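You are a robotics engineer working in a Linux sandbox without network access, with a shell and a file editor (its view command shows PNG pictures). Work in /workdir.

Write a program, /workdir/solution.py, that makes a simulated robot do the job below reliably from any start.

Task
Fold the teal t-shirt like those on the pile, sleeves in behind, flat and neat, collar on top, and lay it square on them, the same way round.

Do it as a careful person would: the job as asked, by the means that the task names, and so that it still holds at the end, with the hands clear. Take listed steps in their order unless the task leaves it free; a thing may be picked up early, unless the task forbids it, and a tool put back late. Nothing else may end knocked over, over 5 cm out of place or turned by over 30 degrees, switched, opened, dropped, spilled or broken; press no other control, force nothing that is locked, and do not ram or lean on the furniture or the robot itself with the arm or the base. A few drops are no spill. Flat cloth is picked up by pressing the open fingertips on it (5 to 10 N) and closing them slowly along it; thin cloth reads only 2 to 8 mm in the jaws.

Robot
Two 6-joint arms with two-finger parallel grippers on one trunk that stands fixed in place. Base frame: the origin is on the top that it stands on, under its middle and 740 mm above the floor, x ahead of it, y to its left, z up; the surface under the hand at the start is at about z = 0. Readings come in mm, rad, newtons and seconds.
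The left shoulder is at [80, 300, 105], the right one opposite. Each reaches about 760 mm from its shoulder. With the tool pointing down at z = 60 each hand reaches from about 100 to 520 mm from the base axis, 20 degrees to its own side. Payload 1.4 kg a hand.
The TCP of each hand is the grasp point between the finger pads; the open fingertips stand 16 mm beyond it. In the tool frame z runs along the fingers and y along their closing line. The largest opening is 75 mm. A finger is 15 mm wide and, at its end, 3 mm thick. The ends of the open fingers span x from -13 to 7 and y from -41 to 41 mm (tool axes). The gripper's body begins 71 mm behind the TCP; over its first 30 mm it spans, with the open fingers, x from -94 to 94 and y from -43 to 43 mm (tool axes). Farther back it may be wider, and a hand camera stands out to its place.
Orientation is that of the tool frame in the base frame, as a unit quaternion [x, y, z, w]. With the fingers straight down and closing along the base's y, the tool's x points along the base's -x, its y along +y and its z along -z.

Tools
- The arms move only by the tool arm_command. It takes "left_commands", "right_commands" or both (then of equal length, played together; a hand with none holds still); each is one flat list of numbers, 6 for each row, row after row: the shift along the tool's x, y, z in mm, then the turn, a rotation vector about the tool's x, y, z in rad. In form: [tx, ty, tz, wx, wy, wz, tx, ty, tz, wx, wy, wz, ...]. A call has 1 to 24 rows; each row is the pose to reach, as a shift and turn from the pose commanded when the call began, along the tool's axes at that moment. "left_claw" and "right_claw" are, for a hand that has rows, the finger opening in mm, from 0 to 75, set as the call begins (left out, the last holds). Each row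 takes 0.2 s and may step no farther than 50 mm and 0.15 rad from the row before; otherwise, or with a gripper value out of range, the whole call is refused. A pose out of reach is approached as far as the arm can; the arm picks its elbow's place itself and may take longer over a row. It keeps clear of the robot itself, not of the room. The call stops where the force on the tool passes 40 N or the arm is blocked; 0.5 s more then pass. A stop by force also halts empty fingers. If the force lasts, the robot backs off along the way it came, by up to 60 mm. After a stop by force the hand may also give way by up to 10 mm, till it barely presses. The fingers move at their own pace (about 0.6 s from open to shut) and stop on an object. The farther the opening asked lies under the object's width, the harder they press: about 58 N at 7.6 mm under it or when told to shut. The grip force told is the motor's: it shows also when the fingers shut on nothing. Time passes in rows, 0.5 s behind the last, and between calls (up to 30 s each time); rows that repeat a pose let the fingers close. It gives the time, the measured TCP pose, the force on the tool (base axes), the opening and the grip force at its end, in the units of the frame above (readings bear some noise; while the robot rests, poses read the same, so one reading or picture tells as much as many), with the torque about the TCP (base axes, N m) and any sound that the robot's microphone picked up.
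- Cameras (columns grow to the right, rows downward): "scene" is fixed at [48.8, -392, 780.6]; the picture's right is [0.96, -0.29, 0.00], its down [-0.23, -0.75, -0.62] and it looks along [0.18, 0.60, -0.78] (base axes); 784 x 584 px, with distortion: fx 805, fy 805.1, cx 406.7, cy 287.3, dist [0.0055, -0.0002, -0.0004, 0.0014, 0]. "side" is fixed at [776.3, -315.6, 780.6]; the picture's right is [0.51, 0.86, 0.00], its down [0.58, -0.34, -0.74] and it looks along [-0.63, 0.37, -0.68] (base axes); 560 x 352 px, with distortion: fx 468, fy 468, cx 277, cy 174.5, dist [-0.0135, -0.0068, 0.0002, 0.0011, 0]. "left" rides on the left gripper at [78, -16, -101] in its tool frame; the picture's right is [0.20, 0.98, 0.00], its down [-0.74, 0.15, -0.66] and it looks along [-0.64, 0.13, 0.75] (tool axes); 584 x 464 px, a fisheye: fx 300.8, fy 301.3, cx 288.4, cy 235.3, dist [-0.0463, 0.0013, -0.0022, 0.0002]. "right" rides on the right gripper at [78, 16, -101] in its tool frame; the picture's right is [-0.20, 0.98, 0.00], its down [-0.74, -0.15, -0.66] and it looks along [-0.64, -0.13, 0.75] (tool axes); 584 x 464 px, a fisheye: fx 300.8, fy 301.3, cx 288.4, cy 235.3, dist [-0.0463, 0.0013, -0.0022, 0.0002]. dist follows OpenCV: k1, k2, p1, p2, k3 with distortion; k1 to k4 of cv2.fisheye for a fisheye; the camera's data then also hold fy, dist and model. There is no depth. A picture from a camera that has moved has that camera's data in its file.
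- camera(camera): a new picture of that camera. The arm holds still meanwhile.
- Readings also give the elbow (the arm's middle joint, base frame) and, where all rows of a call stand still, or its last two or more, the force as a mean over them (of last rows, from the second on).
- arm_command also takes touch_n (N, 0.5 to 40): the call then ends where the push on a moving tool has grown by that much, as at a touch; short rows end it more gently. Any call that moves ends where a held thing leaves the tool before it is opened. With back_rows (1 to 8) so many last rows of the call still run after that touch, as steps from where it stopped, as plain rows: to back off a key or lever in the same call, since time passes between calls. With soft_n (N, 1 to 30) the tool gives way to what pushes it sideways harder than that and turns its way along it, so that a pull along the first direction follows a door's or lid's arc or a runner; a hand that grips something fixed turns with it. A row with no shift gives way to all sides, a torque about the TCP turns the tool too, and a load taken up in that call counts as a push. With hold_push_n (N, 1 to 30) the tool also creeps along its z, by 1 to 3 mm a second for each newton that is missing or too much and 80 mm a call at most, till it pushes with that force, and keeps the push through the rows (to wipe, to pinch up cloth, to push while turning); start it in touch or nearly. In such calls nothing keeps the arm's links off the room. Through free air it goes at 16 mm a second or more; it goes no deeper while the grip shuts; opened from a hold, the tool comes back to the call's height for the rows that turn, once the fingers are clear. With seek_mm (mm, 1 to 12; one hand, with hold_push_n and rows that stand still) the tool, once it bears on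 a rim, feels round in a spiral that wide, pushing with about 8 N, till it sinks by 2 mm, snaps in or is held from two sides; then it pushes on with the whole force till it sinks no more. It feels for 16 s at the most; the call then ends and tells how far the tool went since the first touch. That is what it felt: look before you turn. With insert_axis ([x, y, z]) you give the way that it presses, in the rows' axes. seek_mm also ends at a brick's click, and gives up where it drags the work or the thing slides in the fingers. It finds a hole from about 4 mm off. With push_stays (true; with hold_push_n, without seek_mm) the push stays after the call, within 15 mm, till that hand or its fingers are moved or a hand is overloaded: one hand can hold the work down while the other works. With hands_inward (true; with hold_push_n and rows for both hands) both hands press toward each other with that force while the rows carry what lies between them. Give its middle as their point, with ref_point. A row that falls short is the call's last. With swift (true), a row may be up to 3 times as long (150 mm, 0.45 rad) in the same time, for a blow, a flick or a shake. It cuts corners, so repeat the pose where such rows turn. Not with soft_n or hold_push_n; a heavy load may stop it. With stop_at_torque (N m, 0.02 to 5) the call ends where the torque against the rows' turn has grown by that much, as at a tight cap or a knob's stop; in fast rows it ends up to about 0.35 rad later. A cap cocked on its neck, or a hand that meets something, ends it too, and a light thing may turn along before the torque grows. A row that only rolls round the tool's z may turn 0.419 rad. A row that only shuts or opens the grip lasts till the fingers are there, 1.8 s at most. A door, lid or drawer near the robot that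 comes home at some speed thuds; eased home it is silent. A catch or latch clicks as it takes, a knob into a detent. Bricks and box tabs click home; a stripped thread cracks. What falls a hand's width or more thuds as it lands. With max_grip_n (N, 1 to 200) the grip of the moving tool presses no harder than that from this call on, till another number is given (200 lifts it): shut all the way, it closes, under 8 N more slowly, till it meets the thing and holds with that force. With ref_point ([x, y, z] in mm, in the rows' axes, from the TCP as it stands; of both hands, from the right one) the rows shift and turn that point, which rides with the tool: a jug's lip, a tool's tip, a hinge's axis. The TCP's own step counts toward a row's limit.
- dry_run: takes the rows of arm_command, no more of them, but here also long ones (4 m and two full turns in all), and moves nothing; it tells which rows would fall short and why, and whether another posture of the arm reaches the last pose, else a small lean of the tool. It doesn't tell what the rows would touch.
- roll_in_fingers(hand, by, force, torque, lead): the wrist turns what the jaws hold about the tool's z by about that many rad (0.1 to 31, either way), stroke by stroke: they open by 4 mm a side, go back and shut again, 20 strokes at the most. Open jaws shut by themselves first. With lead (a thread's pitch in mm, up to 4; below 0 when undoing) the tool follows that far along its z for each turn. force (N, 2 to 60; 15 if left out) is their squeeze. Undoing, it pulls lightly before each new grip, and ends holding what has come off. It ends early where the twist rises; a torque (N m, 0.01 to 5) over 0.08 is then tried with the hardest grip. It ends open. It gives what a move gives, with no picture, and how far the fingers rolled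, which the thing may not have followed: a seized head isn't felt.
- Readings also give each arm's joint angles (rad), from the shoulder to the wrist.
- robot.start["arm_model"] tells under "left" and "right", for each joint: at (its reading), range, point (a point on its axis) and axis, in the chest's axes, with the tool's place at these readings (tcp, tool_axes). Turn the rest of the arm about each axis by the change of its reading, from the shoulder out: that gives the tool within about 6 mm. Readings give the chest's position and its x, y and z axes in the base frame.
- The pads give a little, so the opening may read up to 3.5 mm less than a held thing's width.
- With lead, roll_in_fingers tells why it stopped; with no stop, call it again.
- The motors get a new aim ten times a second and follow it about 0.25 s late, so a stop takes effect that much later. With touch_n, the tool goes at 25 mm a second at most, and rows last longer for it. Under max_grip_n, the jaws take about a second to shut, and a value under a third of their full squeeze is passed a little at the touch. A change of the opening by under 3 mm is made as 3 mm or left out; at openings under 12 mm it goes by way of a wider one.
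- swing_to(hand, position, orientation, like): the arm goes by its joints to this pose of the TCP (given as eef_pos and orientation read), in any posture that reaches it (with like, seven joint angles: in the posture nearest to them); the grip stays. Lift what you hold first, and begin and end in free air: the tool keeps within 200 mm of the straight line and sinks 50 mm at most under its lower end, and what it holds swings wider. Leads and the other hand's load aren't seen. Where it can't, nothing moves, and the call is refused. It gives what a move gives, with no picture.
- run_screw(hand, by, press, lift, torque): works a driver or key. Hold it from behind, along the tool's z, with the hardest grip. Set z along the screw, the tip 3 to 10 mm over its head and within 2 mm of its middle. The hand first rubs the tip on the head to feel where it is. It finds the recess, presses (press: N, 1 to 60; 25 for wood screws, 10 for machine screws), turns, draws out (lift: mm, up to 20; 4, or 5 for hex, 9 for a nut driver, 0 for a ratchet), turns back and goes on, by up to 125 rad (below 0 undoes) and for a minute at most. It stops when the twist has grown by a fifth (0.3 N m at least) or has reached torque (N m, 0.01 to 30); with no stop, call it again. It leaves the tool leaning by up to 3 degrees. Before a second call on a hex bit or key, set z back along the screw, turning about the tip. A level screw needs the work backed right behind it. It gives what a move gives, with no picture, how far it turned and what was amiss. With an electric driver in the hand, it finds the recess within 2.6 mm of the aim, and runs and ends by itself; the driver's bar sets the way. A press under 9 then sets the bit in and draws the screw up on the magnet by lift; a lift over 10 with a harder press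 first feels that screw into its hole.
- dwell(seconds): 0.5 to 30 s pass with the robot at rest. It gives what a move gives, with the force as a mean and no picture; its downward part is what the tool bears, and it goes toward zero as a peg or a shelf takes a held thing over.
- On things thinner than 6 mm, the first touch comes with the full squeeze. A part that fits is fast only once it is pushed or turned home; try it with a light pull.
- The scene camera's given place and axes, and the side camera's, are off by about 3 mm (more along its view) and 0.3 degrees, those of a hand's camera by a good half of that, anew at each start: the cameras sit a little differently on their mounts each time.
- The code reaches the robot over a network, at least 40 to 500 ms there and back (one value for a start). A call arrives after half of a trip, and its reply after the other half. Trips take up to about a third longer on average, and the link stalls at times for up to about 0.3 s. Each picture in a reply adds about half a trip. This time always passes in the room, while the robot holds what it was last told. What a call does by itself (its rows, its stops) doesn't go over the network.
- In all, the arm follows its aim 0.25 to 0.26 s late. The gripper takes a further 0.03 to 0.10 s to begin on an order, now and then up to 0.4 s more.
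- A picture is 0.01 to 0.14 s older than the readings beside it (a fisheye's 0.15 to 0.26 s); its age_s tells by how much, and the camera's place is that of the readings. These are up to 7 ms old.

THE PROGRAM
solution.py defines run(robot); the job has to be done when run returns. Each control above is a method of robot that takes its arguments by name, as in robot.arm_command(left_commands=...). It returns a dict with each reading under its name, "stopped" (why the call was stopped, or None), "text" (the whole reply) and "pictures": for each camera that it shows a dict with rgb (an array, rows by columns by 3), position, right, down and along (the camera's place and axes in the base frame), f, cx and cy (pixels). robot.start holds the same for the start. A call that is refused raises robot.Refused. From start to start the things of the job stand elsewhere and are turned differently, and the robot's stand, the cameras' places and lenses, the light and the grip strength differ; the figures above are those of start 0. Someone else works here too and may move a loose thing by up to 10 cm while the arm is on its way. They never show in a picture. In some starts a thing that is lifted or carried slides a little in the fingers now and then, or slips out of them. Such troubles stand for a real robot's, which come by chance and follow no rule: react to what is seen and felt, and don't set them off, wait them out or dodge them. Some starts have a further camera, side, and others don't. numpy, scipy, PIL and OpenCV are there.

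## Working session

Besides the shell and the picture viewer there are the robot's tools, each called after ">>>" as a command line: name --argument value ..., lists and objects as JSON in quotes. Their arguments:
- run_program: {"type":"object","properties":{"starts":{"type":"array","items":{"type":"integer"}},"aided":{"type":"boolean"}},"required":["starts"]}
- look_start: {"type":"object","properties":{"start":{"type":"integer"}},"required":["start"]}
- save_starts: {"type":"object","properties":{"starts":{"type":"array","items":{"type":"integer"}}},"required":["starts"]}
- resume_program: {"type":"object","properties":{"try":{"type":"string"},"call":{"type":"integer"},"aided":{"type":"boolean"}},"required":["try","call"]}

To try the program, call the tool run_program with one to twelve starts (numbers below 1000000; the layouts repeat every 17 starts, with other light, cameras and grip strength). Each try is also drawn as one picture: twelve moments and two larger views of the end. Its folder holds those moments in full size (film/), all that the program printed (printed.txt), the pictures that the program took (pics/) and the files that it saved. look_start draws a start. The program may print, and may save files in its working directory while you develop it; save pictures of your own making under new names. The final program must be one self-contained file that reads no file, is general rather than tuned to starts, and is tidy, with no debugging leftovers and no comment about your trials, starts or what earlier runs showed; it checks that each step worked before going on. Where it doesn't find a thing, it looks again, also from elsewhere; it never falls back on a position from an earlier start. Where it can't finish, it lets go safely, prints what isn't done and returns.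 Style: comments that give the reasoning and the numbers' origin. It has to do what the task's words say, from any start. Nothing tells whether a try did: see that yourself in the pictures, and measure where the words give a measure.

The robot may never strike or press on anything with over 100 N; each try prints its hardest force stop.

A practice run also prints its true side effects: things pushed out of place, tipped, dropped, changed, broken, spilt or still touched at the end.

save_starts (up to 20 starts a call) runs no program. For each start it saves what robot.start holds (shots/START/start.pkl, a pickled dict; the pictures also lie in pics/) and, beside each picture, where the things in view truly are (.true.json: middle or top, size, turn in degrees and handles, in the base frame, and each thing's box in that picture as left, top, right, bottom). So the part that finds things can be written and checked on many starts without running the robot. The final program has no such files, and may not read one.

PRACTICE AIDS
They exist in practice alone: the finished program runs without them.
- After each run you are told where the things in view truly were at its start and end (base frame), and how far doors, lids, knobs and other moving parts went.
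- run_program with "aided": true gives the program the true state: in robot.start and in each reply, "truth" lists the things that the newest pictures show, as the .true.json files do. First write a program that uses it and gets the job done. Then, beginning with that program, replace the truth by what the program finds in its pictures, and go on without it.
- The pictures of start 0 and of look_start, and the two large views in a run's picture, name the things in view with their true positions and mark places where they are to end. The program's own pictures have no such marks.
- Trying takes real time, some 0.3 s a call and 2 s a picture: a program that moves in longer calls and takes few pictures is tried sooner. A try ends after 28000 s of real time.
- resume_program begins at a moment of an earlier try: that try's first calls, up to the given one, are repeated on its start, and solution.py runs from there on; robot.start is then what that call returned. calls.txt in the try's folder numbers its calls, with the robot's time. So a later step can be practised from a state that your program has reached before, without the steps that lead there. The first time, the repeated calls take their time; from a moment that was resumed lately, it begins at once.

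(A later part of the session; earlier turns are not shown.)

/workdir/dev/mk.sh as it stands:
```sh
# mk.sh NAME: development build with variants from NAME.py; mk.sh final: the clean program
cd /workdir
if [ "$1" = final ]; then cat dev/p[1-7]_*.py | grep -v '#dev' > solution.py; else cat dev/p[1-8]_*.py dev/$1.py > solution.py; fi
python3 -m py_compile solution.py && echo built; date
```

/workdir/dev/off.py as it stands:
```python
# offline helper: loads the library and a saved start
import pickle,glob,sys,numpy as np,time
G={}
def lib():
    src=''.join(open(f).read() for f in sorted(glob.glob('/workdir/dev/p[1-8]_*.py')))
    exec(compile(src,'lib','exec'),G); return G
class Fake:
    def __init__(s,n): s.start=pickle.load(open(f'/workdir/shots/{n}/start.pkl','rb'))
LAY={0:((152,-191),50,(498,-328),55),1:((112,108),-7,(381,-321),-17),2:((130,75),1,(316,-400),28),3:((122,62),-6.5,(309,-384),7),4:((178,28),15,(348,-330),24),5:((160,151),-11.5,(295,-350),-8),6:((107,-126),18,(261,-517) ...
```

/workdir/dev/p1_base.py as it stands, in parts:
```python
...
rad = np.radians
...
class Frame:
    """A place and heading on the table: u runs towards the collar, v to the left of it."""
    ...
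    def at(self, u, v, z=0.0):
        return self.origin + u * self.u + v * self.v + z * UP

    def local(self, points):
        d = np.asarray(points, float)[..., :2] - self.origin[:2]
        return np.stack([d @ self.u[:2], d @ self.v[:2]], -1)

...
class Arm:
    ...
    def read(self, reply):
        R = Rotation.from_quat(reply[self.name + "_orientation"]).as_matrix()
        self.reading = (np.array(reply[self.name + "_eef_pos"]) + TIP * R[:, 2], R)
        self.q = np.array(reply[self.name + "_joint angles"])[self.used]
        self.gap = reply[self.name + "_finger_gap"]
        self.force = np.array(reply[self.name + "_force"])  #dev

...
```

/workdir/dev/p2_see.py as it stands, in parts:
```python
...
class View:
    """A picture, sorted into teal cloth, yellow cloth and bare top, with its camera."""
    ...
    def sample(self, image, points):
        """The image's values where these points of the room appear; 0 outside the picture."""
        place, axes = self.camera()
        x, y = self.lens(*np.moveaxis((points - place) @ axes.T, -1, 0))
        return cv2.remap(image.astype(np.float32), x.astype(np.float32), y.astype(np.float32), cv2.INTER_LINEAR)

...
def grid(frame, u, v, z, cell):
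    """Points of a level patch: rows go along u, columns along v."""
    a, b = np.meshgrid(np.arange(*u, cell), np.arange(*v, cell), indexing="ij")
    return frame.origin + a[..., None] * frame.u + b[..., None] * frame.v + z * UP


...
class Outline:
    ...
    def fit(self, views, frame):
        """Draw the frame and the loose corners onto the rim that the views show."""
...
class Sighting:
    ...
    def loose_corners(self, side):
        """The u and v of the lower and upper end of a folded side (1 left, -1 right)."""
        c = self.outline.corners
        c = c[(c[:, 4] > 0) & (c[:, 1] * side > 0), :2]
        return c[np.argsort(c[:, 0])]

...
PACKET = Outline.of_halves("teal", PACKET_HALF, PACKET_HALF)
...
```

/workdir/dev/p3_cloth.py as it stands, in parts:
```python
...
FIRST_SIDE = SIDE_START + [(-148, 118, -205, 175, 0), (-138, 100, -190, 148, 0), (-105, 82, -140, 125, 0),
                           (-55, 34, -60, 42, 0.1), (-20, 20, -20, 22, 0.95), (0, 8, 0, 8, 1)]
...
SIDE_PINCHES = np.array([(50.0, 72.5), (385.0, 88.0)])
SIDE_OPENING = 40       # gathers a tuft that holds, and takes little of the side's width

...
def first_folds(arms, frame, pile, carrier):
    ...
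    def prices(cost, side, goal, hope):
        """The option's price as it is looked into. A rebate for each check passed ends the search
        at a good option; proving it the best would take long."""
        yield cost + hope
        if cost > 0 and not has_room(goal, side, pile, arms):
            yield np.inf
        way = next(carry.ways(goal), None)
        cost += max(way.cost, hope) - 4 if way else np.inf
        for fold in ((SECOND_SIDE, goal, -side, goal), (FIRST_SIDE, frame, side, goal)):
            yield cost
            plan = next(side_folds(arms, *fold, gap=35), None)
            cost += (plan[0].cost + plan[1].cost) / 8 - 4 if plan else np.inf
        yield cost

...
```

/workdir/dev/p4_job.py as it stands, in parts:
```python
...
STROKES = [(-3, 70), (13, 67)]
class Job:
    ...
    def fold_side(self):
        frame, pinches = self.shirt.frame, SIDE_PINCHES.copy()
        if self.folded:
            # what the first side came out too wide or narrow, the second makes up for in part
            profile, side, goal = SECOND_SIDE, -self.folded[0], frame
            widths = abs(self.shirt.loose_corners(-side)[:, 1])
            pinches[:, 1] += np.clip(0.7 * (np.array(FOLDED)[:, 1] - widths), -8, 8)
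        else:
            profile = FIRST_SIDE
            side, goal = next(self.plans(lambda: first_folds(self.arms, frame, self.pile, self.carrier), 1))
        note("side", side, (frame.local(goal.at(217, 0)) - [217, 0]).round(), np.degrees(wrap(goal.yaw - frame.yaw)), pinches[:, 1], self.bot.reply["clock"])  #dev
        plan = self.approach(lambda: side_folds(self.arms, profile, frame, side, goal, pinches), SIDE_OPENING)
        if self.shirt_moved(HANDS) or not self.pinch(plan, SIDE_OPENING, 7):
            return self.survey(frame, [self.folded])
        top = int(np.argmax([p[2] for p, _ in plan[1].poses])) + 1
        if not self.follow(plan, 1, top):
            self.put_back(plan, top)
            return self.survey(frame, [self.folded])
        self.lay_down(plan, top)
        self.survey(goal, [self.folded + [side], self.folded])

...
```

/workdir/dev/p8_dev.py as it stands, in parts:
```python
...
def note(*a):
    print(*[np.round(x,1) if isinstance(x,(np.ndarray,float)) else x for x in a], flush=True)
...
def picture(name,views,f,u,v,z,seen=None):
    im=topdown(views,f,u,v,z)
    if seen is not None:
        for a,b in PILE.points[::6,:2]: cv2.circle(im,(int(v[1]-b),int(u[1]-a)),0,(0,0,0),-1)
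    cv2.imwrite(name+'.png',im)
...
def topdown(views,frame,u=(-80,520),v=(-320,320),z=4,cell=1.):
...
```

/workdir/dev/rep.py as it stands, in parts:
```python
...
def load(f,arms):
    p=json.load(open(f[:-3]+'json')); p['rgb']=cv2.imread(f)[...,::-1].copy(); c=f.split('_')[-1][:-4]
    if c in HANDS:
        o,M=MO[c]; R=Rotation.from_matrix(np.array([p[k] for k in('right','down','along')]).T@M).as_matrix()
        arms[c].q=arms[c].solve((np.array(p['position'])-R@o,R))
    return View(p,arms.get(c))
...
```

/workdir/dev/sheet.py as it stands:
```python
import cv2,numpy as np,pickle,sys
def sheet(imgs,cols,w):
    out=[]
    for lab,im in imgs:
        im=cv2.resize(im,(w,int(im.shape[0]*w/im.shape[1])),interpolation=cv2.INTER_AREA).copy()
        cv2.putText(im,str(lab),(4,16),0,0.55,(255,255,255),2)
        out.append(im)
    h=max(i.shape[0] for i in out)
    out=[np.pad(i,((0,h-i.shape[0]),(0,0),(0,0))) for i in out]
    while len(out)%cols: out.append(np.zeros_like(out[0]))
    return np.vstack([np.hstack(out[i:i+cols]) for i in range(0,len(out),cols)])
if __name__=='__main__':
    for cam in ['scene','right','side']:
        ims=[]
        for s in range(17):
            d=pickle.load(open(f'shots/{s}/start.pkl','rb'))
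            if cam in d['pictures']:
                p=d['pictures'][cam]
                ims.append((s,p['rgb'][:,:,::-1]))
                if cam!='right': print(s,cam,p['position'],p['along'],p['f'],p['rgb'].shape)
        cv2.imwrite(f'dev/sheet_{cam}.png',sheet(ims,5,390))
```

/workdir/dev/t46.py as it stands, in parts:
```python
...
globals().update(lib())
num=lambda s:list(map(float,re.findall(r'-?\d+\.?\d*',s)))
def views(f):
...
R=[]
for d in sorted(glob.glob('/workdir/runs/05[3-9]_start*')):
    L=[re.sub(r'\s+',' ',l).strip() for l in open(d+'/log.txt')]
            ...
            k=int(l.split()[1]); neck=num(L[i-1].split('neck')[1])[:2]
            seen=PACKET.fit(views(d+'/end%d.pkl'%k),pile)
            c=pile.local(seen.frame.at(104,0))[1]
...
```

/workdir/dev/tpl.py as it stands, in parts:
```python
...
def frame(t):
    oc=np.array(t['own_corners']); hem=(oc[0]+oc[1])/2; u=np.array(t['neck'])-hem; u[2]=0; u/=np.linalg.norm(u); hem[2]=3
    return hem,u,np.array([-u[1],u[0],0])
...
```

```bash
cd /workdir/dev; python3 - <<'E'
s=open('p4_job.py').read()
s=s.replace("""            profile = FIRST_SIDE
            side, goal""","""            profile, pinches = FIRST_SIDE, FIRST_PINCHES
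            side, goal""")
open('p4_job.py','w').write(s)
s=open('p3_cloth.py').read()
s=s.replace("SIDE_OPENING = 40 ","FIRST_PINCHES = SIDE_PINCHES + [(0, 0), (0, 7)]\nSIDE_OPENING = 40 ")
s=s.replace("(FIRST_SIDE, frame, side, goal)):","(FIRST_SIDE, frame, side, goal, FIRST_PINCHES)):")
open('p3_cloth.py','w').write(s)
E
cat > e34.py <<'E'
def vary(n):
    k=n//17%2
    FIRST_PINCHES[1,1]=88+[6,10][k]
    STROKES[:]=[]
    note('variant',FIRST_PINCHES[1,1])
E
sh mk.sh e34; python3 -c "
print([(17*k+l) for k,l in [(1330,0),(1331,0),(1332,0),(1333,0),(1330,12),(1331,12),(1332,12),(1333,12),(1330,13),(1331,16),(1330,8),(1331,10)]])"
```

```text
built
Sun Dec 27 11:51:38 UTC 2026
[22610, 22627, 22644, 22661, 22622, 22639, 22656, 22673, 22623, 22643, 22618, 22637]
```

>>> run_program --starts '[22610,22627,22644,22661,22622,22639,22656,22673,22623,22643,22618,22637]' --aided true

```text
start 22610: the program ran to its end; ended at 104 s after 66 calls; force stops 0; side effects: none; picture: runs/056_start22610/film.png
truly, at the start (base frame, mm): teal t-shirt middle [302.0, -14.0, 2.0], its own corners (two of the hem, then the upper outer ends) [[25.0, -83.0, 2.0], [279.0, -299.0, 2.0], [568.0, -90.0, 3.0], [183.0, 236.0, 3.0]], the middle of its top edge [433.0, 140.0, 2.0], 100% lying open; folded yellow t-shirt middle [498.0, -328.0, 31.0], turned -35.0 degrees; folded red t-shirt middle [507.0, -318.0, 10.0], turned -37.0 degrees
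truly, at the end (base frame, mm): teal t-shirt middle [503.0, -338.0, 58.0], its own corners (two of the hem, then the upper outer ends) [[544.0, -268.0, 56.0], [539.0, -270.0, 61.0], [494.0, -248.0, 61.0], [562.0, -314.0, 62.0]], the middle of its top edge [569.0, -247.0, 64.0], 25% lying open; folded yellow t-shirt middle [498.0, -328.0, 31.0], turned -35.0 degrees; folded red t-shirt middle [507.0, -318.0, 10.0], turned -37.0 degrees

start 22627: the program ran to its end; ended at 118 s after 66 calls; force stops 0; side effects: none; picture: runs/056_start22627/film.png
truly, at the start (base frame, mm): teal t-shirt middle [302.0, -14.0, 2.0], its own corners (two of the hem, then the upper outer ends) [[25.0, -83.0, 2.0], [279.0, -299.0, 2.0], [568.0, -90.0, 3.0], [183.0, 236.0, 3.0]], the middle of its top edge [433.0, 140.0, 2.0], 100% lying open; folded yellow t-shirt middle [498.0, -328.0, 31.0], turned -35.0 degrees; folded red t-shirt middle [507.0, -318.0, 10.0], turned -37.0 degrees; starch tin middle [177.0, 559.0, 159.0], turned -45.0 degrees
truly, at the end (base frame, mm): teal t-shirt middle [499.0, -338.0, 56.0], its own corners (two of the hem, then the upper outer ends) [[525.0, -269.0, 47.0], [530.0, -276.0, 55.0], [509.0, -258.0, 60.0], [572.0, -306.0, 63.0]], the middle of its top edge [572.0, -251.0, 43.0], 28% lying open; starch tin middle [177.0, 559.0, 159.0], turned -45.0 degrees; folded yellow t-shirt middle [498.0, -328.0, 31.0], turned -35.0 degrees; folded red t-shirt middle [507.0, -318.0, 10.0], turned -37.0 degrees; soap tin middle [85.0, 651.0, 139.0], turned -45.0 degrees

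start 22644: the program ran to its end; ended at 109 s after 66 calls; force stops 0; side effects: none; picture: runs/056_start22644/film.png
truly, at the start (base frame, mm): teal t-shirt middle [302.0, -14.0, 2.0], its own corners (two of the hem, then the upper outer ends) [[25.0, -83.0, 2.0], [279.0, -299.0, 2.0], [568.0, -90.0, 3.0], [183.0, 236.0, 3.0]], the middle of its top edge [433.0, 140.0, 2.0], 100% lying open; folded yellow t-shirt middle [498.0, -328.0, 31.0], turned -35.0 degrees; folded red t-shirt middle [507.0, -318.0, 10.0], turned -37.0 degrees; starch tin middle [177.0, 559.0, 159.0], turned -45.0 degrees
truly, at the end (base frame, mm): teal t-shirt middle [504.0, -337.0, 58.0], its own corners (two of the hem, then the upper outer ends) [[536.0, -277.0, 51.0], [548.0, -265.0, 52.0], [490.0, -266.0, 61.0], [576.0, -309.0, 64.0]], the middle of its top edge [580.0, -262.0, 43.0], 26% lying open; starch tin middle [177.0, 559.0, 159.0], turned -45.0 degrees; folded yellow t-shirt middle [498.0, -328.0, 31.0], turned -35.0 degrees; folded red t-shirt middle [507.0, -318.0, 10.0], turned -37.0 degrees; soap tin middle [85.0, 651.0, 139.0], turned -45.0 degrees

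start 22661: the program ran to its end; ended at 101 s after 66 calls; force stops 0; side effects: none; picture: runs/056_start22661/film.png
truly, at the start (base frame, mm): teal t-shirt middle [302.0, -14.0, 2.0], its own corners (two of the hem, then the upper outer ends) [[25.0, -83.0, 2.0], [279.0, -299.0, 2.0], [568.0, -90.0, 3.0], [183.0, 236.0, 3.0]], the middle of its top edge [433.0, 140.0, 2.0], 100% lying open; folded yellow t-shirt middle [498.0, -328.0, 31.0], turned -35.0 degrees; folded red t-shirt middle [507.0, -318.0, 10.0], turned -37.0 degrees; starch tin middle [177.0, 559.0, 159.0], turned -45.0 degrees
truly, at the end (base frame, mm): teal t-shirt middle [503.0, -328.0, 59.0], its own corners (two of the hem, then the upper outer ends) [[539.0, -268.0, 55.0], [539.0, -272.0, 57.0], [527.0, -240.0, 43.0], [582.0, -310.0, 61.0]], the middle of its top edge [555.0, -227.0, 39.0], 26% lying open; starch tin middle [177.0, 559.0, 159.0], turned -45.0 degrees; folded yellow t-shirt middle [498.0, -328.0, 31.0], turned -35.0 degrees; folded red t-shirt middle [507.0, -318.0, 10.0], turned -37.0 degrees; soap tin middle [85.0, 651.0, 139.0], turned -45.0 degrees

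start 22622: the program ran to its end; ended at 100 s after 65 calls; force stops 0; side effects: none; picture: runs/056_start22622/film.png
truly, at the start (base frame, mm): teal t-shirt middle [280.0, -7.0, 2.0], its own corners (two of the hem, then the upper outer ends) [[13.0, -108.0, 2.0], [290.0, -292.0, 2.0], [553.0, -51.0, 3.0], [133.0, 228.0, 3.0]], the middle of its top edge [392.0, 162.0, 2.0], 100% lying open; folded yellow t-shirt middle [421.0, -280.0, 31.0], turned -24.0 degrees; folded red t-shirt middle [431.0, -273.0, 10.0], turned -27.0 degrees; starch tin middle [177.0, 559.0, 159.0], turned -45.0 degrees
truly, at the end (base frame, mm): teal t-shirt middle [429.0, -290.0, 56.0], its own corners (two of the hem, then the upper outer ends) [[452.0, -224.0, 46.0], [453.0, -222.0, 53.0], [411.0, -200.0, 55.0], [499.0, -247.0, 62.0]], the middle of its top edge [493.0, -203.0, 43.0], 27% lying open; folded yellow t-shirt middle [421.0, -280.0, 31.0], turned -24.0 degrees; folded red t-shirt middle [431.0, -273.0, 10.0], turned -27.0 degrees; starch tin middle [177.0, 559.0, 159.0], turned -45.0 degrees; soap tin middle [85.0, 651.0, 139.0], turned -45.0 degrees

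start 22639: the program ran to its end; ended at 115 s after 65 calls; force stops 0; side effects: none; picture: runs/056_start22639/film.png
truly, at the start (base frame, mm): teal t-shirt middle [280.0, -7.0, 2.0], its own corners (two of the hem, then the upper outer ends) [[13.0, -108.0, 2.0], [290.0, -292.0, 2.0], [553.0, -51.0, 3.0], [133.0, 228.0, 3.0]], the middle of its top edge [392.0, 162.0, 2.0], 100% lying open; folded yellow t-shirt middle [421.0, -280.0, 31.0], turned -24.0 degrees; folded red t-shirt middle [431.0, -273.0, 10.0], turned -27.0 degrees; starch tin middle [177.0, 559.0, 159.0], turned -45.0 degrees
truly, at the end (base frame, mm): teal t-shirt middle [422.0, -291.0, 57.0], its own corners (two of the hem, then the upper outer ends) [[444.0, -237.0, 50.0], [438.0, -232.0, 55.0], [391.0, -196.0, 46.0], [489.0, -253.0, 50.0]], the middle of its top edge [472.0, -179.0, 43.0], 27% lying open; folded yellow t-shirt middle [421.0, -280.0, 31.0], turned -24.0 degrees; folded red t-shirt middle [431.0, -273.0, 10.0], turned -27.0 degrees; starch tin middle [177.0, 559.0, 159.0], turned -45.0 degrees; soap tin middle [85.0, 651.0, 139.0], turned -45.0 degrees

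start 22656: the program ran to its end; ended at 102 s after 73 calls; force stops 0; side effects: none; picture: runs/056_start22656/film.png
truly, at the start (base frame, mm): teal t-shirt middle [280.0, -7.0, 2.0], its own corners (two of the hem, then the upper outer ends) [[13.0, -108.0, 2.0], [290.0, -292.0, 2.0], [553.0, -51.0, 3.0], [133.0, 228.0, 3.0]], the middle of its top edge [392.0, 162.0, 2.0], 100% lying open; folded yellow t-shirt middle [421.0, -280.0, 31.0], turned -24.0 degrees; folded red t-shirt middle [431.0, -273.0, 10.0], turned -27.0 degrees; starch tin middle [177.0, 559.0, 159.0], turned -45.0 degrees
truly, at the end (base frame, mm): teal t-shirt middle [425.0, -291.0, 58.0], its own corners (two of the hem, then the upper outer ends) [[433.0, -238.0, 51.0], [436.0, -233.0, 54.0], [422.0, -200.0, 44.0], [498.0, -249.0, 57.0]], the middle of its top edge [483.0, -183.0, 42.0], 28% lying open; folded yellow t-shirt middle [421.0, -280.0, 31.0], turned -24.0 degrees; folded red t-shirt middle [431.0, -273.0, 10.0], turned -27.0 degrees; starch tin middle [177.0, 559.0, 159.0], turned -45.0 degrees; soap tin middle [85.0, 651.0, 139.0], turned -45.0 degrees

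start 22673: the program ran to its end; ended at 94 s after 65 calls; force stops 0; side effects: none; picture: runs/056_start22673/film.png
truly, at the start (base frame, mm): teal t-shirt middle [280.0, -7.0, 2.0], its own corners (two of the hem, then the upper outer ends) [[13.0, -108.0, 2.0], [290.0, -292.0, 2.0], [553.0, -51.0, 3.0], [133.0, 228.0, 3.0]], the middle of its top edge [392.0, 162.0, 2.0], 100% lying open; folded yellow t-shirt middle [421.0, -280.0, 31.0], turned -24.0 degrees; folded red t-shirt middle [431.0, -273.0, 10.0], turned -27.0 degrees; starch tin middle [177.0, 559.0, 159.0], turned -45.0 degrees
truly, at the end (base frame, mm): teal t-shirt middle [427.0, -294.0, 59.0], its own corners (two of the hem, then the upper outer ends) [[449.0, -234.0, 51.0], [444.0, -240.0, 51.0], [400.0, -204.0, 46.0], [495.0, -272.0, 61.0]], the middle of its top edge [478.0, -182.0, 53.0], 27% lying open; folded yellow t-shirt middle [421.0, -280.0, 31.0], turned -24.0 degrees; folded red t-shirt middle [431.0, -273.0, 10.0], turned -27.0 degrees; starch tin middle [177.0, 559.0, 159.0], turned -45.0 degrees; soap tin middle [85.0, 651.0, 139.0], turned -45.0 degrees

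start 22623: the program ran to its end; ended at 101 s after 65 calls; force stops 0; side effects: none; picture: runs/056_start22623/film.png
truly, at the start (base frame, mm): teal t-shirt middle [337.0, 104.0, 2.0], its own corners (two of the hem, then the upper outer ends) [[53.0, 81.0, 2.0], [269.0, -172.0, 2.0], [588.0, -14.0, 3.0], [261.0, 370.0, 3.0]], the middle of its top edge [491.0, 236.0, 2.0], 100% lying open; folded yellow t-shirt middle [475.0, -335.0, 31.0], turned -13.0 degrees; folded red t-shirt middle [487.0, -330.0, 10.0], turned -16.0 degrees; starch tin middle [177.0, 559.0, 159.0], turned -45.0 degrees
truly, at the end (base frame, mm): teal t-shirt middle [485.0, -342.0, 60.0], its own corners (two of the hem, then the upper outer ends) [[492.0, -287.0, 52.0], [490.0, -285.0, 65.0], [457.0, -254.0, 52.0], [553.0, -307.0, 65.0]], the middle of its top edge [487.0, -235.0, 50.0], 25% lying open; folded yellow t-shirt middle [475.0, -335.0, 31.0], turned -13.0 degrees; starch tin middle [177.0, 559.0, 159.0], turned -45.0 degrees; folded red t-shirt middle [487.0, -330.0, 10.0], turned -16.0 degrees; soap tin middle [85.0, 651.0, 139.0], turned -45.0 degrees

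start 22643: the program ran to its end; ended at 150 s after 67 calls; force stops 0; side effects: none; picture: runs/056_start22643/film.png
truly, at the start (base frame, mm): teal t-shirt middle [382.0, -27.0, 2.0], its own corners (two of the hem, then the upper outer ends) [[192.0, 185.0, 2.0], [120.0, -140.0, 2.0], [439.0, -298.0, 3.0], [548.0, 194.0, 3.0]], the middle of its top edge [580.0, -71.0, 2.0], 100% lying open; folded yellow t-shirt middle [338.0, -437.0, 31.0], turned -85.0 degrees; folded red t-shirt middle [352.0, -441.0, 10.0], turned -88.0 degrees; soap tin middle [670.0, 500.0, 139.0], turned -90.0 degrees; button tin middle [670.0, -610.0, 146.0], turned -90.0 degrees
truly, at the end (base frame, mm): teal t-shirt middle [327.0, -444.0, 56.0], its own corners (two of the hem, then the upper outer ends) [[416.0, -436.0, 53.0], [414.0, -442.0, 52.0], [385.0, -381.0, 61.0], [386.0, -466.0, 60.0]], the middle of its top edge [426.0, -422.0, 43.0], 25% lying open; folded yellow t-shirt middle [338.0, -437.0, 31.0], turned -85.0 degrees; folded red t-shirt middle [352.0, -441.0, 10.0], turned -88.0 degrees; starch tin middle [670.0, 370.0, 159.0], turned -90.0 degrees

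start 22618: the program ran to its end; ended at 116 s after 66 calls; force stops 0; side effects: none; picture: runs/056_start22618/film.png
truly, at the start (base frame, mm): teal t-shirt middle [397.0, 91.0, 2.0], its own corners (two of the hem, then the upper outer ends) [[159.0, 248.0, 2.0], [172.0, -84.0, 2.0], [522.0, -156.0, 3.0], [502.0, 348.0, 3.0]], the middle of its top edge [600.0, 99.0, 2.0], 100% lying open; folded yellow t-shirt middle [352.0, -386.0, 31.0], turned -68.0 degrees; folded red t-shirt middle [365.0, -389.0, 10.0], turned -70.0 degrees; button tin middle [670.0, -460.0, 146.0], turned -90.0 degrees; starch tin middle [670.0, 520.0, 159.0], turned -90.0 degrees; soap tin middle [670.0, 650.0, 139.0], turned -90.0 degrees
truly, at the end (base frame, mm): teal t-shirt middle [341.0, -393.0, 56.0], its own corners (two of the hem, then the upper outer ends) [[398.0, -335.0, 46.0], [401.0, -365.0, 48.0], [400.0, -324.0, 43.0], [416.0, -437.0, 60.0]], the middle of its top edge [453.0, -351.0, 43.0], 27% lying open; folded yellow t-shirt middle [352.0, -386.0, 31.0], turned -68.0 degrees; folded red t-shirt middle [365.0, -389.0, 10.0], turned -70.0 degrees; button tin middle [670.0, -460.0, 146.0], turned -90.0 degrees; starch tin middle [670.0, 520.0, 159.0], turned -90.0 degrees

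start 22637: the program ran to its end; ended at 118 s after 67 calls; force stops 0; side effects: none; picture: runs/056_start22637/film.png
truly, at the start (base frame, mm): teal t-shirt middle [335.0, 29.0, 2.0], its own corners (two of the hem, then the upper outer ends) [[75.0, 146.0, 2.0], [141.0, -180.0, 2.0], [498.0, -195.0, 3.0], [397.0, 299.0, 3.0]], the middle of its top edge [534.0, 70.0, 2.0], 100% lying open; folded yellow t-shirt middle [287.0, -400.0, 31.0], turned -118.0 degrees; folded red t-shirt middle [291.0, -407.0, 10.0], turned -120.0 degrees; starch tin middle [620.0, 470.0, 159.0], turned -90.0 degrees; button tin middle [620.0, -510.0, 146.0], turned -90.0 degrees; soap tin middle [620.0, 600.0, 139.0], turned -90.0 degrees
truly, at the end (base frame, mm): teal t-shirt middle [284.0, -392.0, 58.0], its own corners (two of the hem, then the upper outer ends) [[330.0, -413.0, 50.0], [340.0, -405.0, 55.0], [364.0, -381.0, 48.0], [338.0, -461.0, 53.0]], the middle of its top edge [385.0, -460.0, 42.0], 28% lying open; folded yellow t-shirt middle [287.0, -400.0, 31.0], turned -118.0 degrees; folded red t-shirt middle [291.0, -407.0, 10.0], turned -120.0 degrees; starch tin middle [620.0, 470.0, 159.0], turned -90.0 degrees; button tin middle [620.0, -510.0, 146.0], turned -90.0 degrees; soap tin middle [620.0, 600.0, 139.0], turned -90.0 degrees
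```

```bash
cd /workdir/dev; N=1 COLS=6 W=300 python3 pk.py 056; grep -h "grip flip" ../runs/056_*/log.txt
```

```text
22610 L0 94.0 strip ['-68', '-90', '68', '88']
     [77 -98 | 73 -79 top 85 neck -11]
22618 L8 94.0 strip ['-68', '-89', '66', '82']
     [82 -96 | 82 -68 top 79 neck -8]
22622 L12 94.0 strip ['-61', '-93', '65', '91']
     [80 -97 | 75 -87 top 78 neck -33]
22623 L13 94.0 strip ['-69', '-86', '67', '86']
     [89 -91 | 70 -87 top 85 neck 15]
22627 L0 98.0 strip ['-66', '-93', '66', '92']
     [88 -98 | 75 -89 top 78 neck -18]
22637 L10 98.0 strip ['-67', '-96', '68', '91']
     [97 -91 | 87 -68 top 83 neck -14]
22639 L12 98.0 strip ['-63', '-90', '65', '86']
     [90 -84 | 71 -84 top 80 neck -5]
22643 L16 98.0 strip ['-68', '-94', '67', '87']
     [99 -99 | 68 -81 top 82 neck 11]
22644 L0 94.0 strip ['-66', '-90', '68', '95']
     [82 -100 | 74 -97 top 79 neck -24]
22656 L12 94.0 strip ['-62', '-97', '65', '89']
     [82 -97 | 77 -84 top 81 neck -15]
22661 L0 98.0 strip ['-65', '-92', '66', '89']
     [98 -93 | 67 -81 top 83 neck 12]
22673 L12 98.0 strip ['-68', '-91', '68', '85']
     [77 -95 | 71 -92 top 84 neck -10]
   grip flip -1 pitch 6 0 10 30 60 50 30 40 40
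   grip flip -1 pitch 0 10 20 40 40 30 20 30 20
   grip flip -1 pitch 6 0 10 30 50 40 20 40 40
   grip flip -1 pitch 12 10 20 40 70 60 30 40 40
   grip flip -1 pitch 6 0 10 30 60 50 30 40 40
   grip flip 1 pitch 0 10 30 50 30 30 20 20 10
   grip flip -1 pitch 6 0 20 30 50 40 20 40 40
   grip flip -1 pitch -6 0 10 30 40 30 20 40 30
   grip flip -1 pitch 6 0 10 30 60 50 30 40 40
   grip flip -1 pitch 6 0 20 30 50 40 20 40 40
   grip flip -1 pitch 6 0 10 30 60 50 30 40 40
   grip flip -1 pitch 6 0 20 30 50 40 20 40 40
```

View /workdir/dev/v.png

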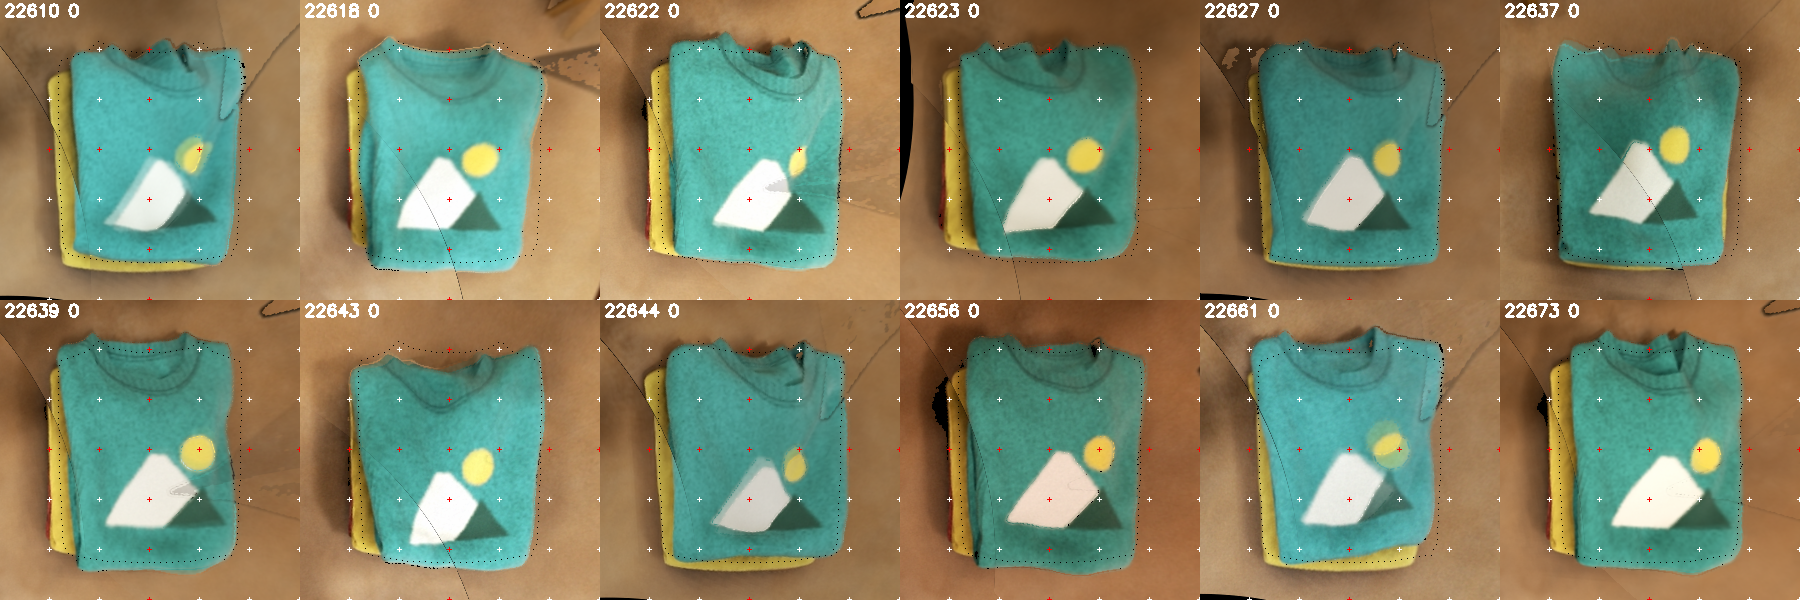

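```bash
cd /workdir/dev; ls; for f in e1[5-9].py e2?.py e30.py; do echo "== $f"; head -c 900 $f; done 2>/dev/null | cut -c1-220
```

```text
base0.py
cal.pkl
cal.py
cal2.py
cam.py
e1.py
e10.py
e11.py
e12.py
e13.py
e14.py
e15.py
e16.py
e17.py
e18.py
e19.py
e2.py
e20.py
e21.py
e22.py
e23.py
e24.py
e25.py
e26.py
e27.py
e28.py
e29.py
e3.py
e30.py
e31.py
e32.py
e33.py
e34.py
e4.py
e5.py
e6.py
e7.py
e8.py
e9.py
err7.pkl
fb.pkl
fit2.py
fit3.py
fitballs.py
kin.py
lay.py
mast.pkl
mk.sh
mock.py
ms.py
off.py
old
old_p1.txt
own.pkl
own.sh
p1_base.py
p2_see.py
p3_cloth.py
p4_job.py
p8_dev.py
pk.py
ps.py
q.py
queue.json
rep.py
rmock.py
rs.py
rv.py
sheet.py
sheet_right.png
sheet_scene.png
sheet_side.png
state
sum.sh
t1.py
t10.py
t11.py
t12.py
t13.py
t14.py
t15.py
t16.py
t17.py
t18.py
t19.py
t2.py
t20.py
t21.py
t22.py
t23.py
t24.py
t25.py
t26.py
t27.py
t28.py
t29.py
t3.py
t30.py
t31.py
t32.py
t33.py
t34.py
t35.py
t36.py
t37.py
t38.py
t39.py
t4.py
t40.py
t41.py
t42.py
t43.npy
t43.py
t44.py
t45.py
t46.py
t5.py
t6.py
t7.py
t8.py
t9.py
tpl.py
v.png
v1.png
v2.png
== e15.py


LAY={0:((152,-191),50,(498,-328),55),1:((112,108),-7,(381,-321),-17),2:((130,75),1,(316,-400),28),3:((122,62),-6.5,(309,-384),7),4:((178,28),15,(348,-330),24),5:((160,151),-11.5,(295,-350),-8),6:((107,-126),18,(261,-517)
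def tr(bot,f,tag=''):
    t=truth(bot).get('teal t-shirt')
    if not t: return
    y=truth(bot).get('folded yellow t-shirt'); note('   own',tag,y['centre'][:2] if y and tag in('tow','end') else '',f.local(np.array(t['own_corners'])).round().astype(int).tolist(),'z',[int(c[2]) for c in t['own_corner


LAY={0:((152,-191),50,(498,-328),55),1:((112,108),-7,(381,-321),-17),2:((130,75),1,(316,-400),28),3:((122,62),-6.5,(309,-384),7),4:((178,28),15,(348,-330),24),5:((160,151),-11.5,(295,-350),-8),6:((107,-126),18,(261,-517)
def tr(bot,f,tag=''):
    t=truth(bot).get('teal t-shirt')
    if not t: return
    y=truth(bot).get('folded yellow t-shirt'); note('   own',tag,y['centre'][:2] if y and tag in('tow','end') else '',f.local(np.array(t['own_corners'])).round().astype(int).tolist(),'z',[int(c[2]) for c in t['own_corner


LAY={0:((152,-191),50,(498,-328),55),1:((112,108),-7,(381,-321),-17),2:((130,75),1,(316,-400),28),3:((122,62),-6.5,(309,-384),7),4:((178,28),15,(348,-330),24),5:((160,151),-11.5,(295,-350),-8),6:((107,-126),18,(261,-517)
def tr(bot,f,tag=''):
    t=truth(bot).get('teal t-shirt')
    if not t: return
    y=truth(bot).get('folded yellow t-shirt'); note('   own',tag,y['centre'][:2] if y and tag in('tow','end') else '',f.local(np.array(t['own_corners'])).round().astype(int).tolist(),'z',[int(c[2]) for c in t['own_corner


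LAY={0:((152,-191),50,(498,-328),55),1:((112,108),-7,(381,-321),-17),2:((130,75),1,(316,-400),28),3:((122,62),-6.5,(309,-384),7),4:((178,28),15,(348,-330),24),5:((160,151),-11.5,(295,-350),-8),6:((107,-126),18,(261,-517)
def tr(bot,f,tag=''):
    t=truth(bot).get('teal t-shirt')
    if not t: return
    y=truth(bot).get('folded yellow t-shirt'); note('   own',tag,y['centre'][:2] if y and tag in('tow','end') else '',f.local(np.array(t['own_corners'])).round().astype(int).tolist(),'z',[int(c[2]) for c in t['own_corner


LAY={0:((152,-191),50,(498,-328),55),1:((112,108),-7,(381,-321),-17),2:((130,75),1,(316,-400),28),3:((122,62),-6.5,(309,-384),7),4:((178,28),15,(348,-330),24),5:((160,151),-11.5,(295,-350),-8),6:((107,-126),18,(261,-517)
def tr(bot,f,tag=''):
    t=truth(bot).get('teal t-shirt')
    if not t: return
    y=truth(bot).get('folded yellow t-shirt'); note('   own',tag,y['centre'][:2] if y and tag in('tow','end') else '',f.local(np.array(t['own_corners'])).round().astype(int).tolist(),'z',[int(c[2]) for c in t['own_corner


LAY={0:((152,-191),50,(498,-328),55),1:((112,108),-7,(381,-321),-17),2:((130,75),1,(316,-400),28),3:((122,62),-6.5,(309,-384),7),4:((178,28),15,(348,-330),24),5:((160,151),-11.5,(295,-350),-8),6:((107,-126),18,(261,-517)
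def tr(bot,f,tag=''):
    t=truth(bot).get('teal t-shirt')
    if not t: return
    y=truth(bot).get('folded yellow t-shirt'); note('   own',tag,y['centre'][:2] if y and tag in('tow','end') else '',f.local(np.array(t['own_corners'])).round().astype(int).tolist(),'z',[int(c[2]) for c in t['own_corner

== e22.py
def vary(n):
    global FOLDED
    k=n//17%4; note('variant',k)
    if k&1:
        H=Carry.HANG; T=PILE_TOP
        Carry.LIFT=[(5,0),(30,0),(100,60),(H-15,80),(Carry.HIGH,80)]
        Carry.LAY=[(113,Carry.HIGH,80),(109,T+H-12,80),(18,T+118,70),(-74,T+34,50),(-94,T+20,45)]
    if k&2:
        SIDE_PINCHES[:,1]=(67,91); FOLDED=[(0,60,13,0,10),(424,90,13,0,10)]
    else:
        SIDE_PINCHES[:,1]=(76,91); FOLDED=[(0,69,13,0,10),(424,90,13,0,10)]
== e23.py
def set_carry(u,opening):
    C=Carry; C.PINCH_U=u; C.OPENING=opening; C.HANG=H=448-u-(opening-8)/2; C.HIGH=PILE_TOP+max(H,u-(opening-8)/2)+28; T=PILE_TOP
    d=(u-203)/2
    C.LIFT=[(5,0),(30,0),(100,0),(H-15,0),(C.HIGH,0)]
    C.LAY=[(116-d,C.HIGH,0),(112-d,T+H-12,0),(21,T+118-d,20),(-71+d,T+34,40),(-91+d,T+20,40)]
def vary(n):
    global FIRST_SIDE
    k=n//17%4; note('variant',k)
    if k&1: FIRST_SIDE = SIDE_START + [(-155, 130, -212, 192, 0), (-135, 110, -180, 160, 0)] + SIDE_END
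    set_carry(*((211,75) if k&2 else (203,70)))
== e24.py
import re
def run(robot):
    begin(robot); bot=Robot(robot); rng=np.random.default_rng(variant()); out=[]
    for h in HANDS:
        a=bot.arms[h]; a.error[:]=0; n=0
        while n<110:
            yaw=rng.uniform(-np.pi,np.pi); R=tool(yaw,rad(rng.uniform(-25,40)),rad(rng.uniform(-8,8))); z=rng.choice([-10,-10,0,40,110,170])
            az=rad(rng.uniform(-40,75))*a.side; d=heading(az)
            P=np.array([d*r+z*UP for r in np.arange(260,40,-6.)])
            ok=a.reaches((P,R)); g=a.free(a.balls((P,np.tile(R,(len(P),1,1)))))
            i=int(np.argmax(g<60)); j=int(np.argmax(g<-10))
            if g[0]<60 or j==0 or not ok[max(i-1,0):j].all(): continue
            first=(P[i-1],R); lead=[a.forward(q)[:2] for q in np.linspace(a.q,a.solve(first),6)[1:]]
            if min(a.free(a.balls(p)) for p in lead)<45: continue
            rows=lead+[(p,R) for p in P[i:j+4]][:19]
           == e25.py
def vary(n):
    global SECOND_SIDE,FOLDED
    k=n//17%4; note('variant',k)
    if k&1: SIDE_PINCHES[:,1]=(83,94); FOLDED=[(0,77,13,0,10),(424,92,13,0,10)]
    else: SIDE_PINCHES[:,1]=(73.5,94); FOLDED=[(0,66,13,0,10),(424,92,13,0,10)]
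    if k&2: SECOND_SIDE = SIDE_START + [(-140, 112, -185, 165, 0), (-127, 95, -165, 140, 0)] + SIDE_END
== e26.py
def vary(n):
    global SECOND_SIDE,FIRST_SIDE
    k=n//17%4; note('variant',k)
    if k&1: FIRST_SIDE = SIDE_START + [(-148, 118, -205, 175, 0), (-138, 100, -190, 148, 0), (-105, 82, -140, 125, 0)] + SIDE_END
    if k&2: SECOND_SIDE = SIDE_START + [(-118, 90, -175, 150, 0), (-110, 76, -160, 125, 0)] + SIDE_END
== e27.py
def vary(n):
    global SECOND_SIDE,FIRST_SIDE
    k=n//17%2; note('variant',k)
    if k==0: SECOND_SIDE = SIDE_START + [(-135,105,-175,152,0), (-95,95,-135,138,0), (-42,42,-55,58,0), (-15,18,-15,20,0), (0,8,0,8,0)]
    else: SECOND_SIDE = SIDE_START + [(-112,100,-160,155,0), (-72,80,-115,125,0), (-32,36,-45,52,0), (-8,16,-8,18,0), (6,8,6,8,0)]
== e28.py
T=PILE_TOP; H=Carry.HANG; HI=Carry.HIGH
LAYS={'now':Carry.LAY,
 'comb':[(150,HI-10,0),(155,T+H-30,0),(75,T+H-45,10),(-10,T+108,20),(-74,T+34,40),(-90,T+20,40)],
 'taut':[(118,HI,0),(122,T+H-12,0),(45,T+163,10),(-26,T+110,20),(-77,T+34,40),(-90,T+20,40)],
 'slack':[(112,HI,0),(108,T+H-12,0),(78,T+128,10),(5,T+66,20),(-68,T+30,40),(-90,T+20,40)]}
def follow_pile(self,way,strip):
    names=list(LAYS); n=variant(); names=names[n//17%4:]+names[:n//17%4]
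    for i,nm in enumerate(names+names[:1]):
        C=type('C',(Carry,),{'LAY':LAYS[nm]})(way.arm,self.pile)
        C.costs=np.where(np.arange(22)==way.grip,C.costs,np.inf)
        o=next(C.ways(strip),None)
        if o is None: note('LAND',nm,'none'); continue
        self.follow([o],o.over-1,o.over,22,rest=3)
        if i==4: return o
        ok=self.follow([o],o.over,-2)
        v=self.bot.look(way.name); keep('land_'+nm,[v]); cv2.imwrite== e29.py
def vary(n):
    k=n//17%3
    note('variant',['base','pitch','tow'][k])
    if k==1: Carry.PP,Carry.RP=200,100
    if k==2: globals()['MIN_OUT']=60
MIN_OUT=0
== e30.py
def vary(n):
    k=n//17%2
    note('variant',['base','tow'][k])
    if k==1: globals()['MIN_OUT']=60
MIN_OUT=0
```

```bash
cd /workdir/dev; cat > t47.py <<'E'
# collar seam and sun as markers of the upper layer's place
from off import *
import os,re
from sheet import sheet
globals().update(lib())
num=lambda s:list(map(float,re.findall(r'-?\d+\.?\d*',s)))
def views(f):
    V=[]
    for p,c in pickle.load(open(f,'rb')):
        v=View(p); v.place,v.axes=c; V.append(v)
    return V
def cases(pat='/workdir/runs/05[3-9]_start*'):
    for d in sorted(glob.glob(pat)):
        L=[re.sub(r'\s+',' ',l).strip() for l in open(d+'/log.txt')]
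        x=num([l for l in L if l.startswith('pile')][-1]); pile=Frame(x[:2],rad(x[2]))
        for i,l in enumerate(L):
            if l.startswith('PACKET'):
                k=int(l.split()[1]); neck=num(L[i-1].split('neck')[1])[:2]
                if k<=int(os.environ.get('K',0)): yield d.split('start')[1],k,neck,pile,views(d+'/end%d.pkl'%k)
def seam_map(V,pile,z=68):
    P=grid(pile,(20,140),(-110,110),z,1.); out=[]
    for v in V:
        g=v.sample(np.log(v.picture['rgb'][...,1]+20.),P)
        ok=cv2.erode(v.sample(v.teal,P),np.ones((9,9)))>0.9
        d=cv2.GaussianBlur(g,(0,0),4)-cv2.GaussianBlur(g,(0,0),1.5)
        out.append(np.clip(d,-.04,.04)*ok)
    return out
def arc(depth,half):
    t=np.linspace(-1.25,1.25,80); return np.c_[depth*(1-np.cos(t))/(1-np.cos(1.25)),half*np.sin(t)/np.sin(1.25)]
def seam(V,pile):
    best=[]
    for m in seam_map(V,pile):
        S=0
        b=None
        for depth,half,tilt in product((26,34,42),(44,50,56),(-.15,0,.15)):
            a=arc(depth,half); a[:,0]+=tilt*a[:,1]; T=np.zeros((60,121),'f4'); cv2.polylines(T,[np.round(a[:,::-1]+[60,4]).astype('i4')],False,1,2)
            s=cv2.matchTemplate(m.astype('f4'),T/T.sum(),cv2.TM_CCORR).max(0)
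            b=s if b is None else np.maximum(b,s)
        best.append(b)
    s=sum(best); return np.argmax(s)-50,s.max()*100,[np.argmax(b)-50 for b in best]
def sun(V,pile,z=72):
    P=grid(pile,(-60,50),(-75,30),z,1.); r=[]
    for v in V:
        m=v.sample(v.yellow,P)>.5; i,j=np.nonzero(m); r.append((len(i),j.mean()-75 if len(i) else 0,4*j.std() if len(i) else 0))
    return max(r)
if __name__=='__main__':
    R=[];I=[]
    for n,k,neck,pile,V in cases():
        c=seam(V,pile); s=sun(V,pile); seen=PACKET.fit(V,pile)
        e=[pile.local(seen.frame.at(*seen.loose_corners(x)[1]))[1] for x in (1,-1)]
        R.append((neck[1],c[0],s[1],s[2],*e)); print(n,k,neck[1],'seam %d %.1f'%c[:2],*c[2],'sun %d %.0f %.0f'%s,np.round(e))
        im=topdown(V,pile,(-60,140),(-110,110),68); cv2.circle(im,(int(110-neck[1]),int(140-neck[0])),3,(0,0,255),-1); cv2.line(im,(110-int(c[0]),0),(110-int(c[0]),100),(255,0,0),1); I.append((n,im))
    R=np.array(R); print(np.corrcoef(R.T).round(2)); print((R[:,0]-R[:,1]).mean(),(R[:,0]-R[:,1]).std())
    cv2.imwrite('v.png',sheet(I,8,220))
E
python3 t47.py | paste - - | cut -c1-200
```

```text
22100 0 -26.0 seam -18 3.6 -8 -21 sun 401 -41 15 [ 88. -83.]	22104 0 -15.0 seam -4 6.4 2 -10 sun 765 -34 30 [ 79. -96.]
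22108 0 -17.0 seam -11 6.2 -11 -16 sun 751 -30 30 [ 78. -86.]	22112 0 -5.0 seam 6 5.5 8 6 sun 719 -34 31 [ 87. -90.]
22113 0 3.0 seam 17 5.9 18 17 sun 0 0 0 [104. -76.]	22116 0 -15.0 seam -8 6.5 -8 -13 sun 480 -35 23 [ 87. -96.]
22117 0 -18.0 seam -17 5.5 -25 -18 sun 780 -42 31 [ 84. -98.]	22118 0 13.0 seam 17 6.6 17 17 sun 789 -24 30 [105. -73.]
22124 0 9.0 seam 14 6.5 14 14 sun 561 -27 25 [101. -86.]	22128 0 -13.0 seam -9 6.6 4 -8 sun 675 -35 27 [ 83. -91.]
22129 0 -11.0 seam 2 6.1 4 1 sun 575 -42 26 [ 90. -92.]	22130 0 2.0 seam 16 5.8 18 15 sun 805 -20 32 [103. -90.]
22270 0 -17.0 seam -11 4.1 -16 -11 sun 521 -40 20 [ 88. -87.]	22275 0 -1.0 seam -8 3.6 9 -8 sun 674 -31 29 [ 83. -85.]
22280 0 -2.0 seam 0 6.0 0 -10 sun 667 -25 30 [ 91. -89.]	22282 0 -21.0 seam -19 4.1 -21 -15 sun 577 -45 22 [ 84. -89.]
22283 0 -11.0 seam -7 4.5 -7 -7 sun 716 -39 30 [ 94. -91.]	22284 0 -3.0 seam 1 4.6 -13 1 sun 667 -27 23 [ 88. -85.]
22287 0 5.0 seam 1 3.5 -1 2 sun 640 -30 25 [ 98. -85.]	22299 0 -8.0 seam 2 4.7 9 2 sun 422 -35 22 [ 94. -99.]
22300 0 1.0 seam 6 5.4 -3 6 sun 535 -30 24 [ 94. -81.]	22304 0 -10.0 seam -7 3.8 -12 -6 sun 657 -39 25 [ 94. -93.]
22316 0 -7.0 seam -12 4.0 -15 -10 sun 295 -39 16 [ 91. -77.]	22321 0 -19.0 seam -19 4.3 -20 -18 sun 702 -43 27 [ 85. -94.]
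22440 0 -13.0 seam -18 4.2 -18 -20 sun 613 -32 28 [ 85. -94.]	22444 0 9.0 seam 20 6.6 25 21 sun 891 -26 33 [103. -83.]
22445 0 -4.0 seam 2 5.2 16 1 sun 853 -31 31 [ 88. -84.]	22447 0 0.0 seam -5 5.1 -3 -6 sun 591 -27 24 [ 90. -86.]
22448 0 10.0 seam 17 5.3 25 19 sun 786 -13 32 [ 94. -78.]	22450 0 1.0 seam -1 4.9 15 -1 sun 1126 -40 92 [ 93. -82.]
22452 0 -10.0 seam -2 5.9 1 -3 sun 569 -37 27 [ 81. -86.]	22453 0 -5.0 seam 6 5.2 13 6 sun 413 -31 19 [102. -83.]
22454 0 2.0 seam -2 4.0 -22 -2 sun 611 -30 27 [ 95. -85.]	22455 0 -1.0 seam 11 5.8 14 11 sun 622 -23 27 [ 98. -84.]
22457 0 -21.0 seam -9 4.4 -14 -9 sun 562 -46 23 [ 93. -88.]	22469 0 -24.0 seam -10 5.0 -23 -10 sun 708 -42 27 [ 82. -92.]
22610 0 -11.0 seam -12 4.1 -2 -14 sun 588 -34 24 [ 78. -98.]	22618 0 -8.0 seam -4 5.7 2 -9 sun 751 -25 33 [ 82. -96.]
22622 0 -33.0 seam -21 5.0 -21 -21 sun 150 -39 14 [ 80. -96.]	22623 0 15.0 seam 20 5.7 17 21 sun 820 -28 34 [ 90. -91.]
22627 0 -18.0 seam -9 4.6 -28 -13 sun 661 -32 26 [ 88. -98.]	22637 0 -14.0 seam 3 3.7 13 2 sun 774 -27 48 [ 96. -91.]
22639 0 -5.0 seam 11 6.0 13 9 sun 783 -39 32 [ 91. -84.]	22643 0 11.0 seam 2 5.9 2 2 sun 610 -25 27 [  98. -100.]
22644 0 -24.0 seam -24 4.4 -29 -25 sun 524 -39 21 [  82. -100.]	22656 0 -15.0 seam -7 6.0 -5 -8 sun 434 -40 22 [ 82. -97.]
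22661 0 12.0 seam 16 5.9 14 17 sun 825 -29 33 [ 98. -93.]	22673 0 -10.0 seam -1 4.8 5 -1 sun 664 -47 28 [ 77. -96.]
[[ 1.    0.85  0.65  0.23  0.67  0.46]	 [ 0.85  1.    0.66  0.16  0.7   0.47]
 [ 0.65  0.66  1.   -0.1   0.56  0.41]	 [ 0.23  0.16 -0.1   1.    0.05  0.03]
 [ 0.67  0.7   0.56  0.05  1.    0.51]	 [ 0.46  0.47  0.41  0.03  0.51  1.  ]]
-5.354166666666667 6.345896257074768	
```

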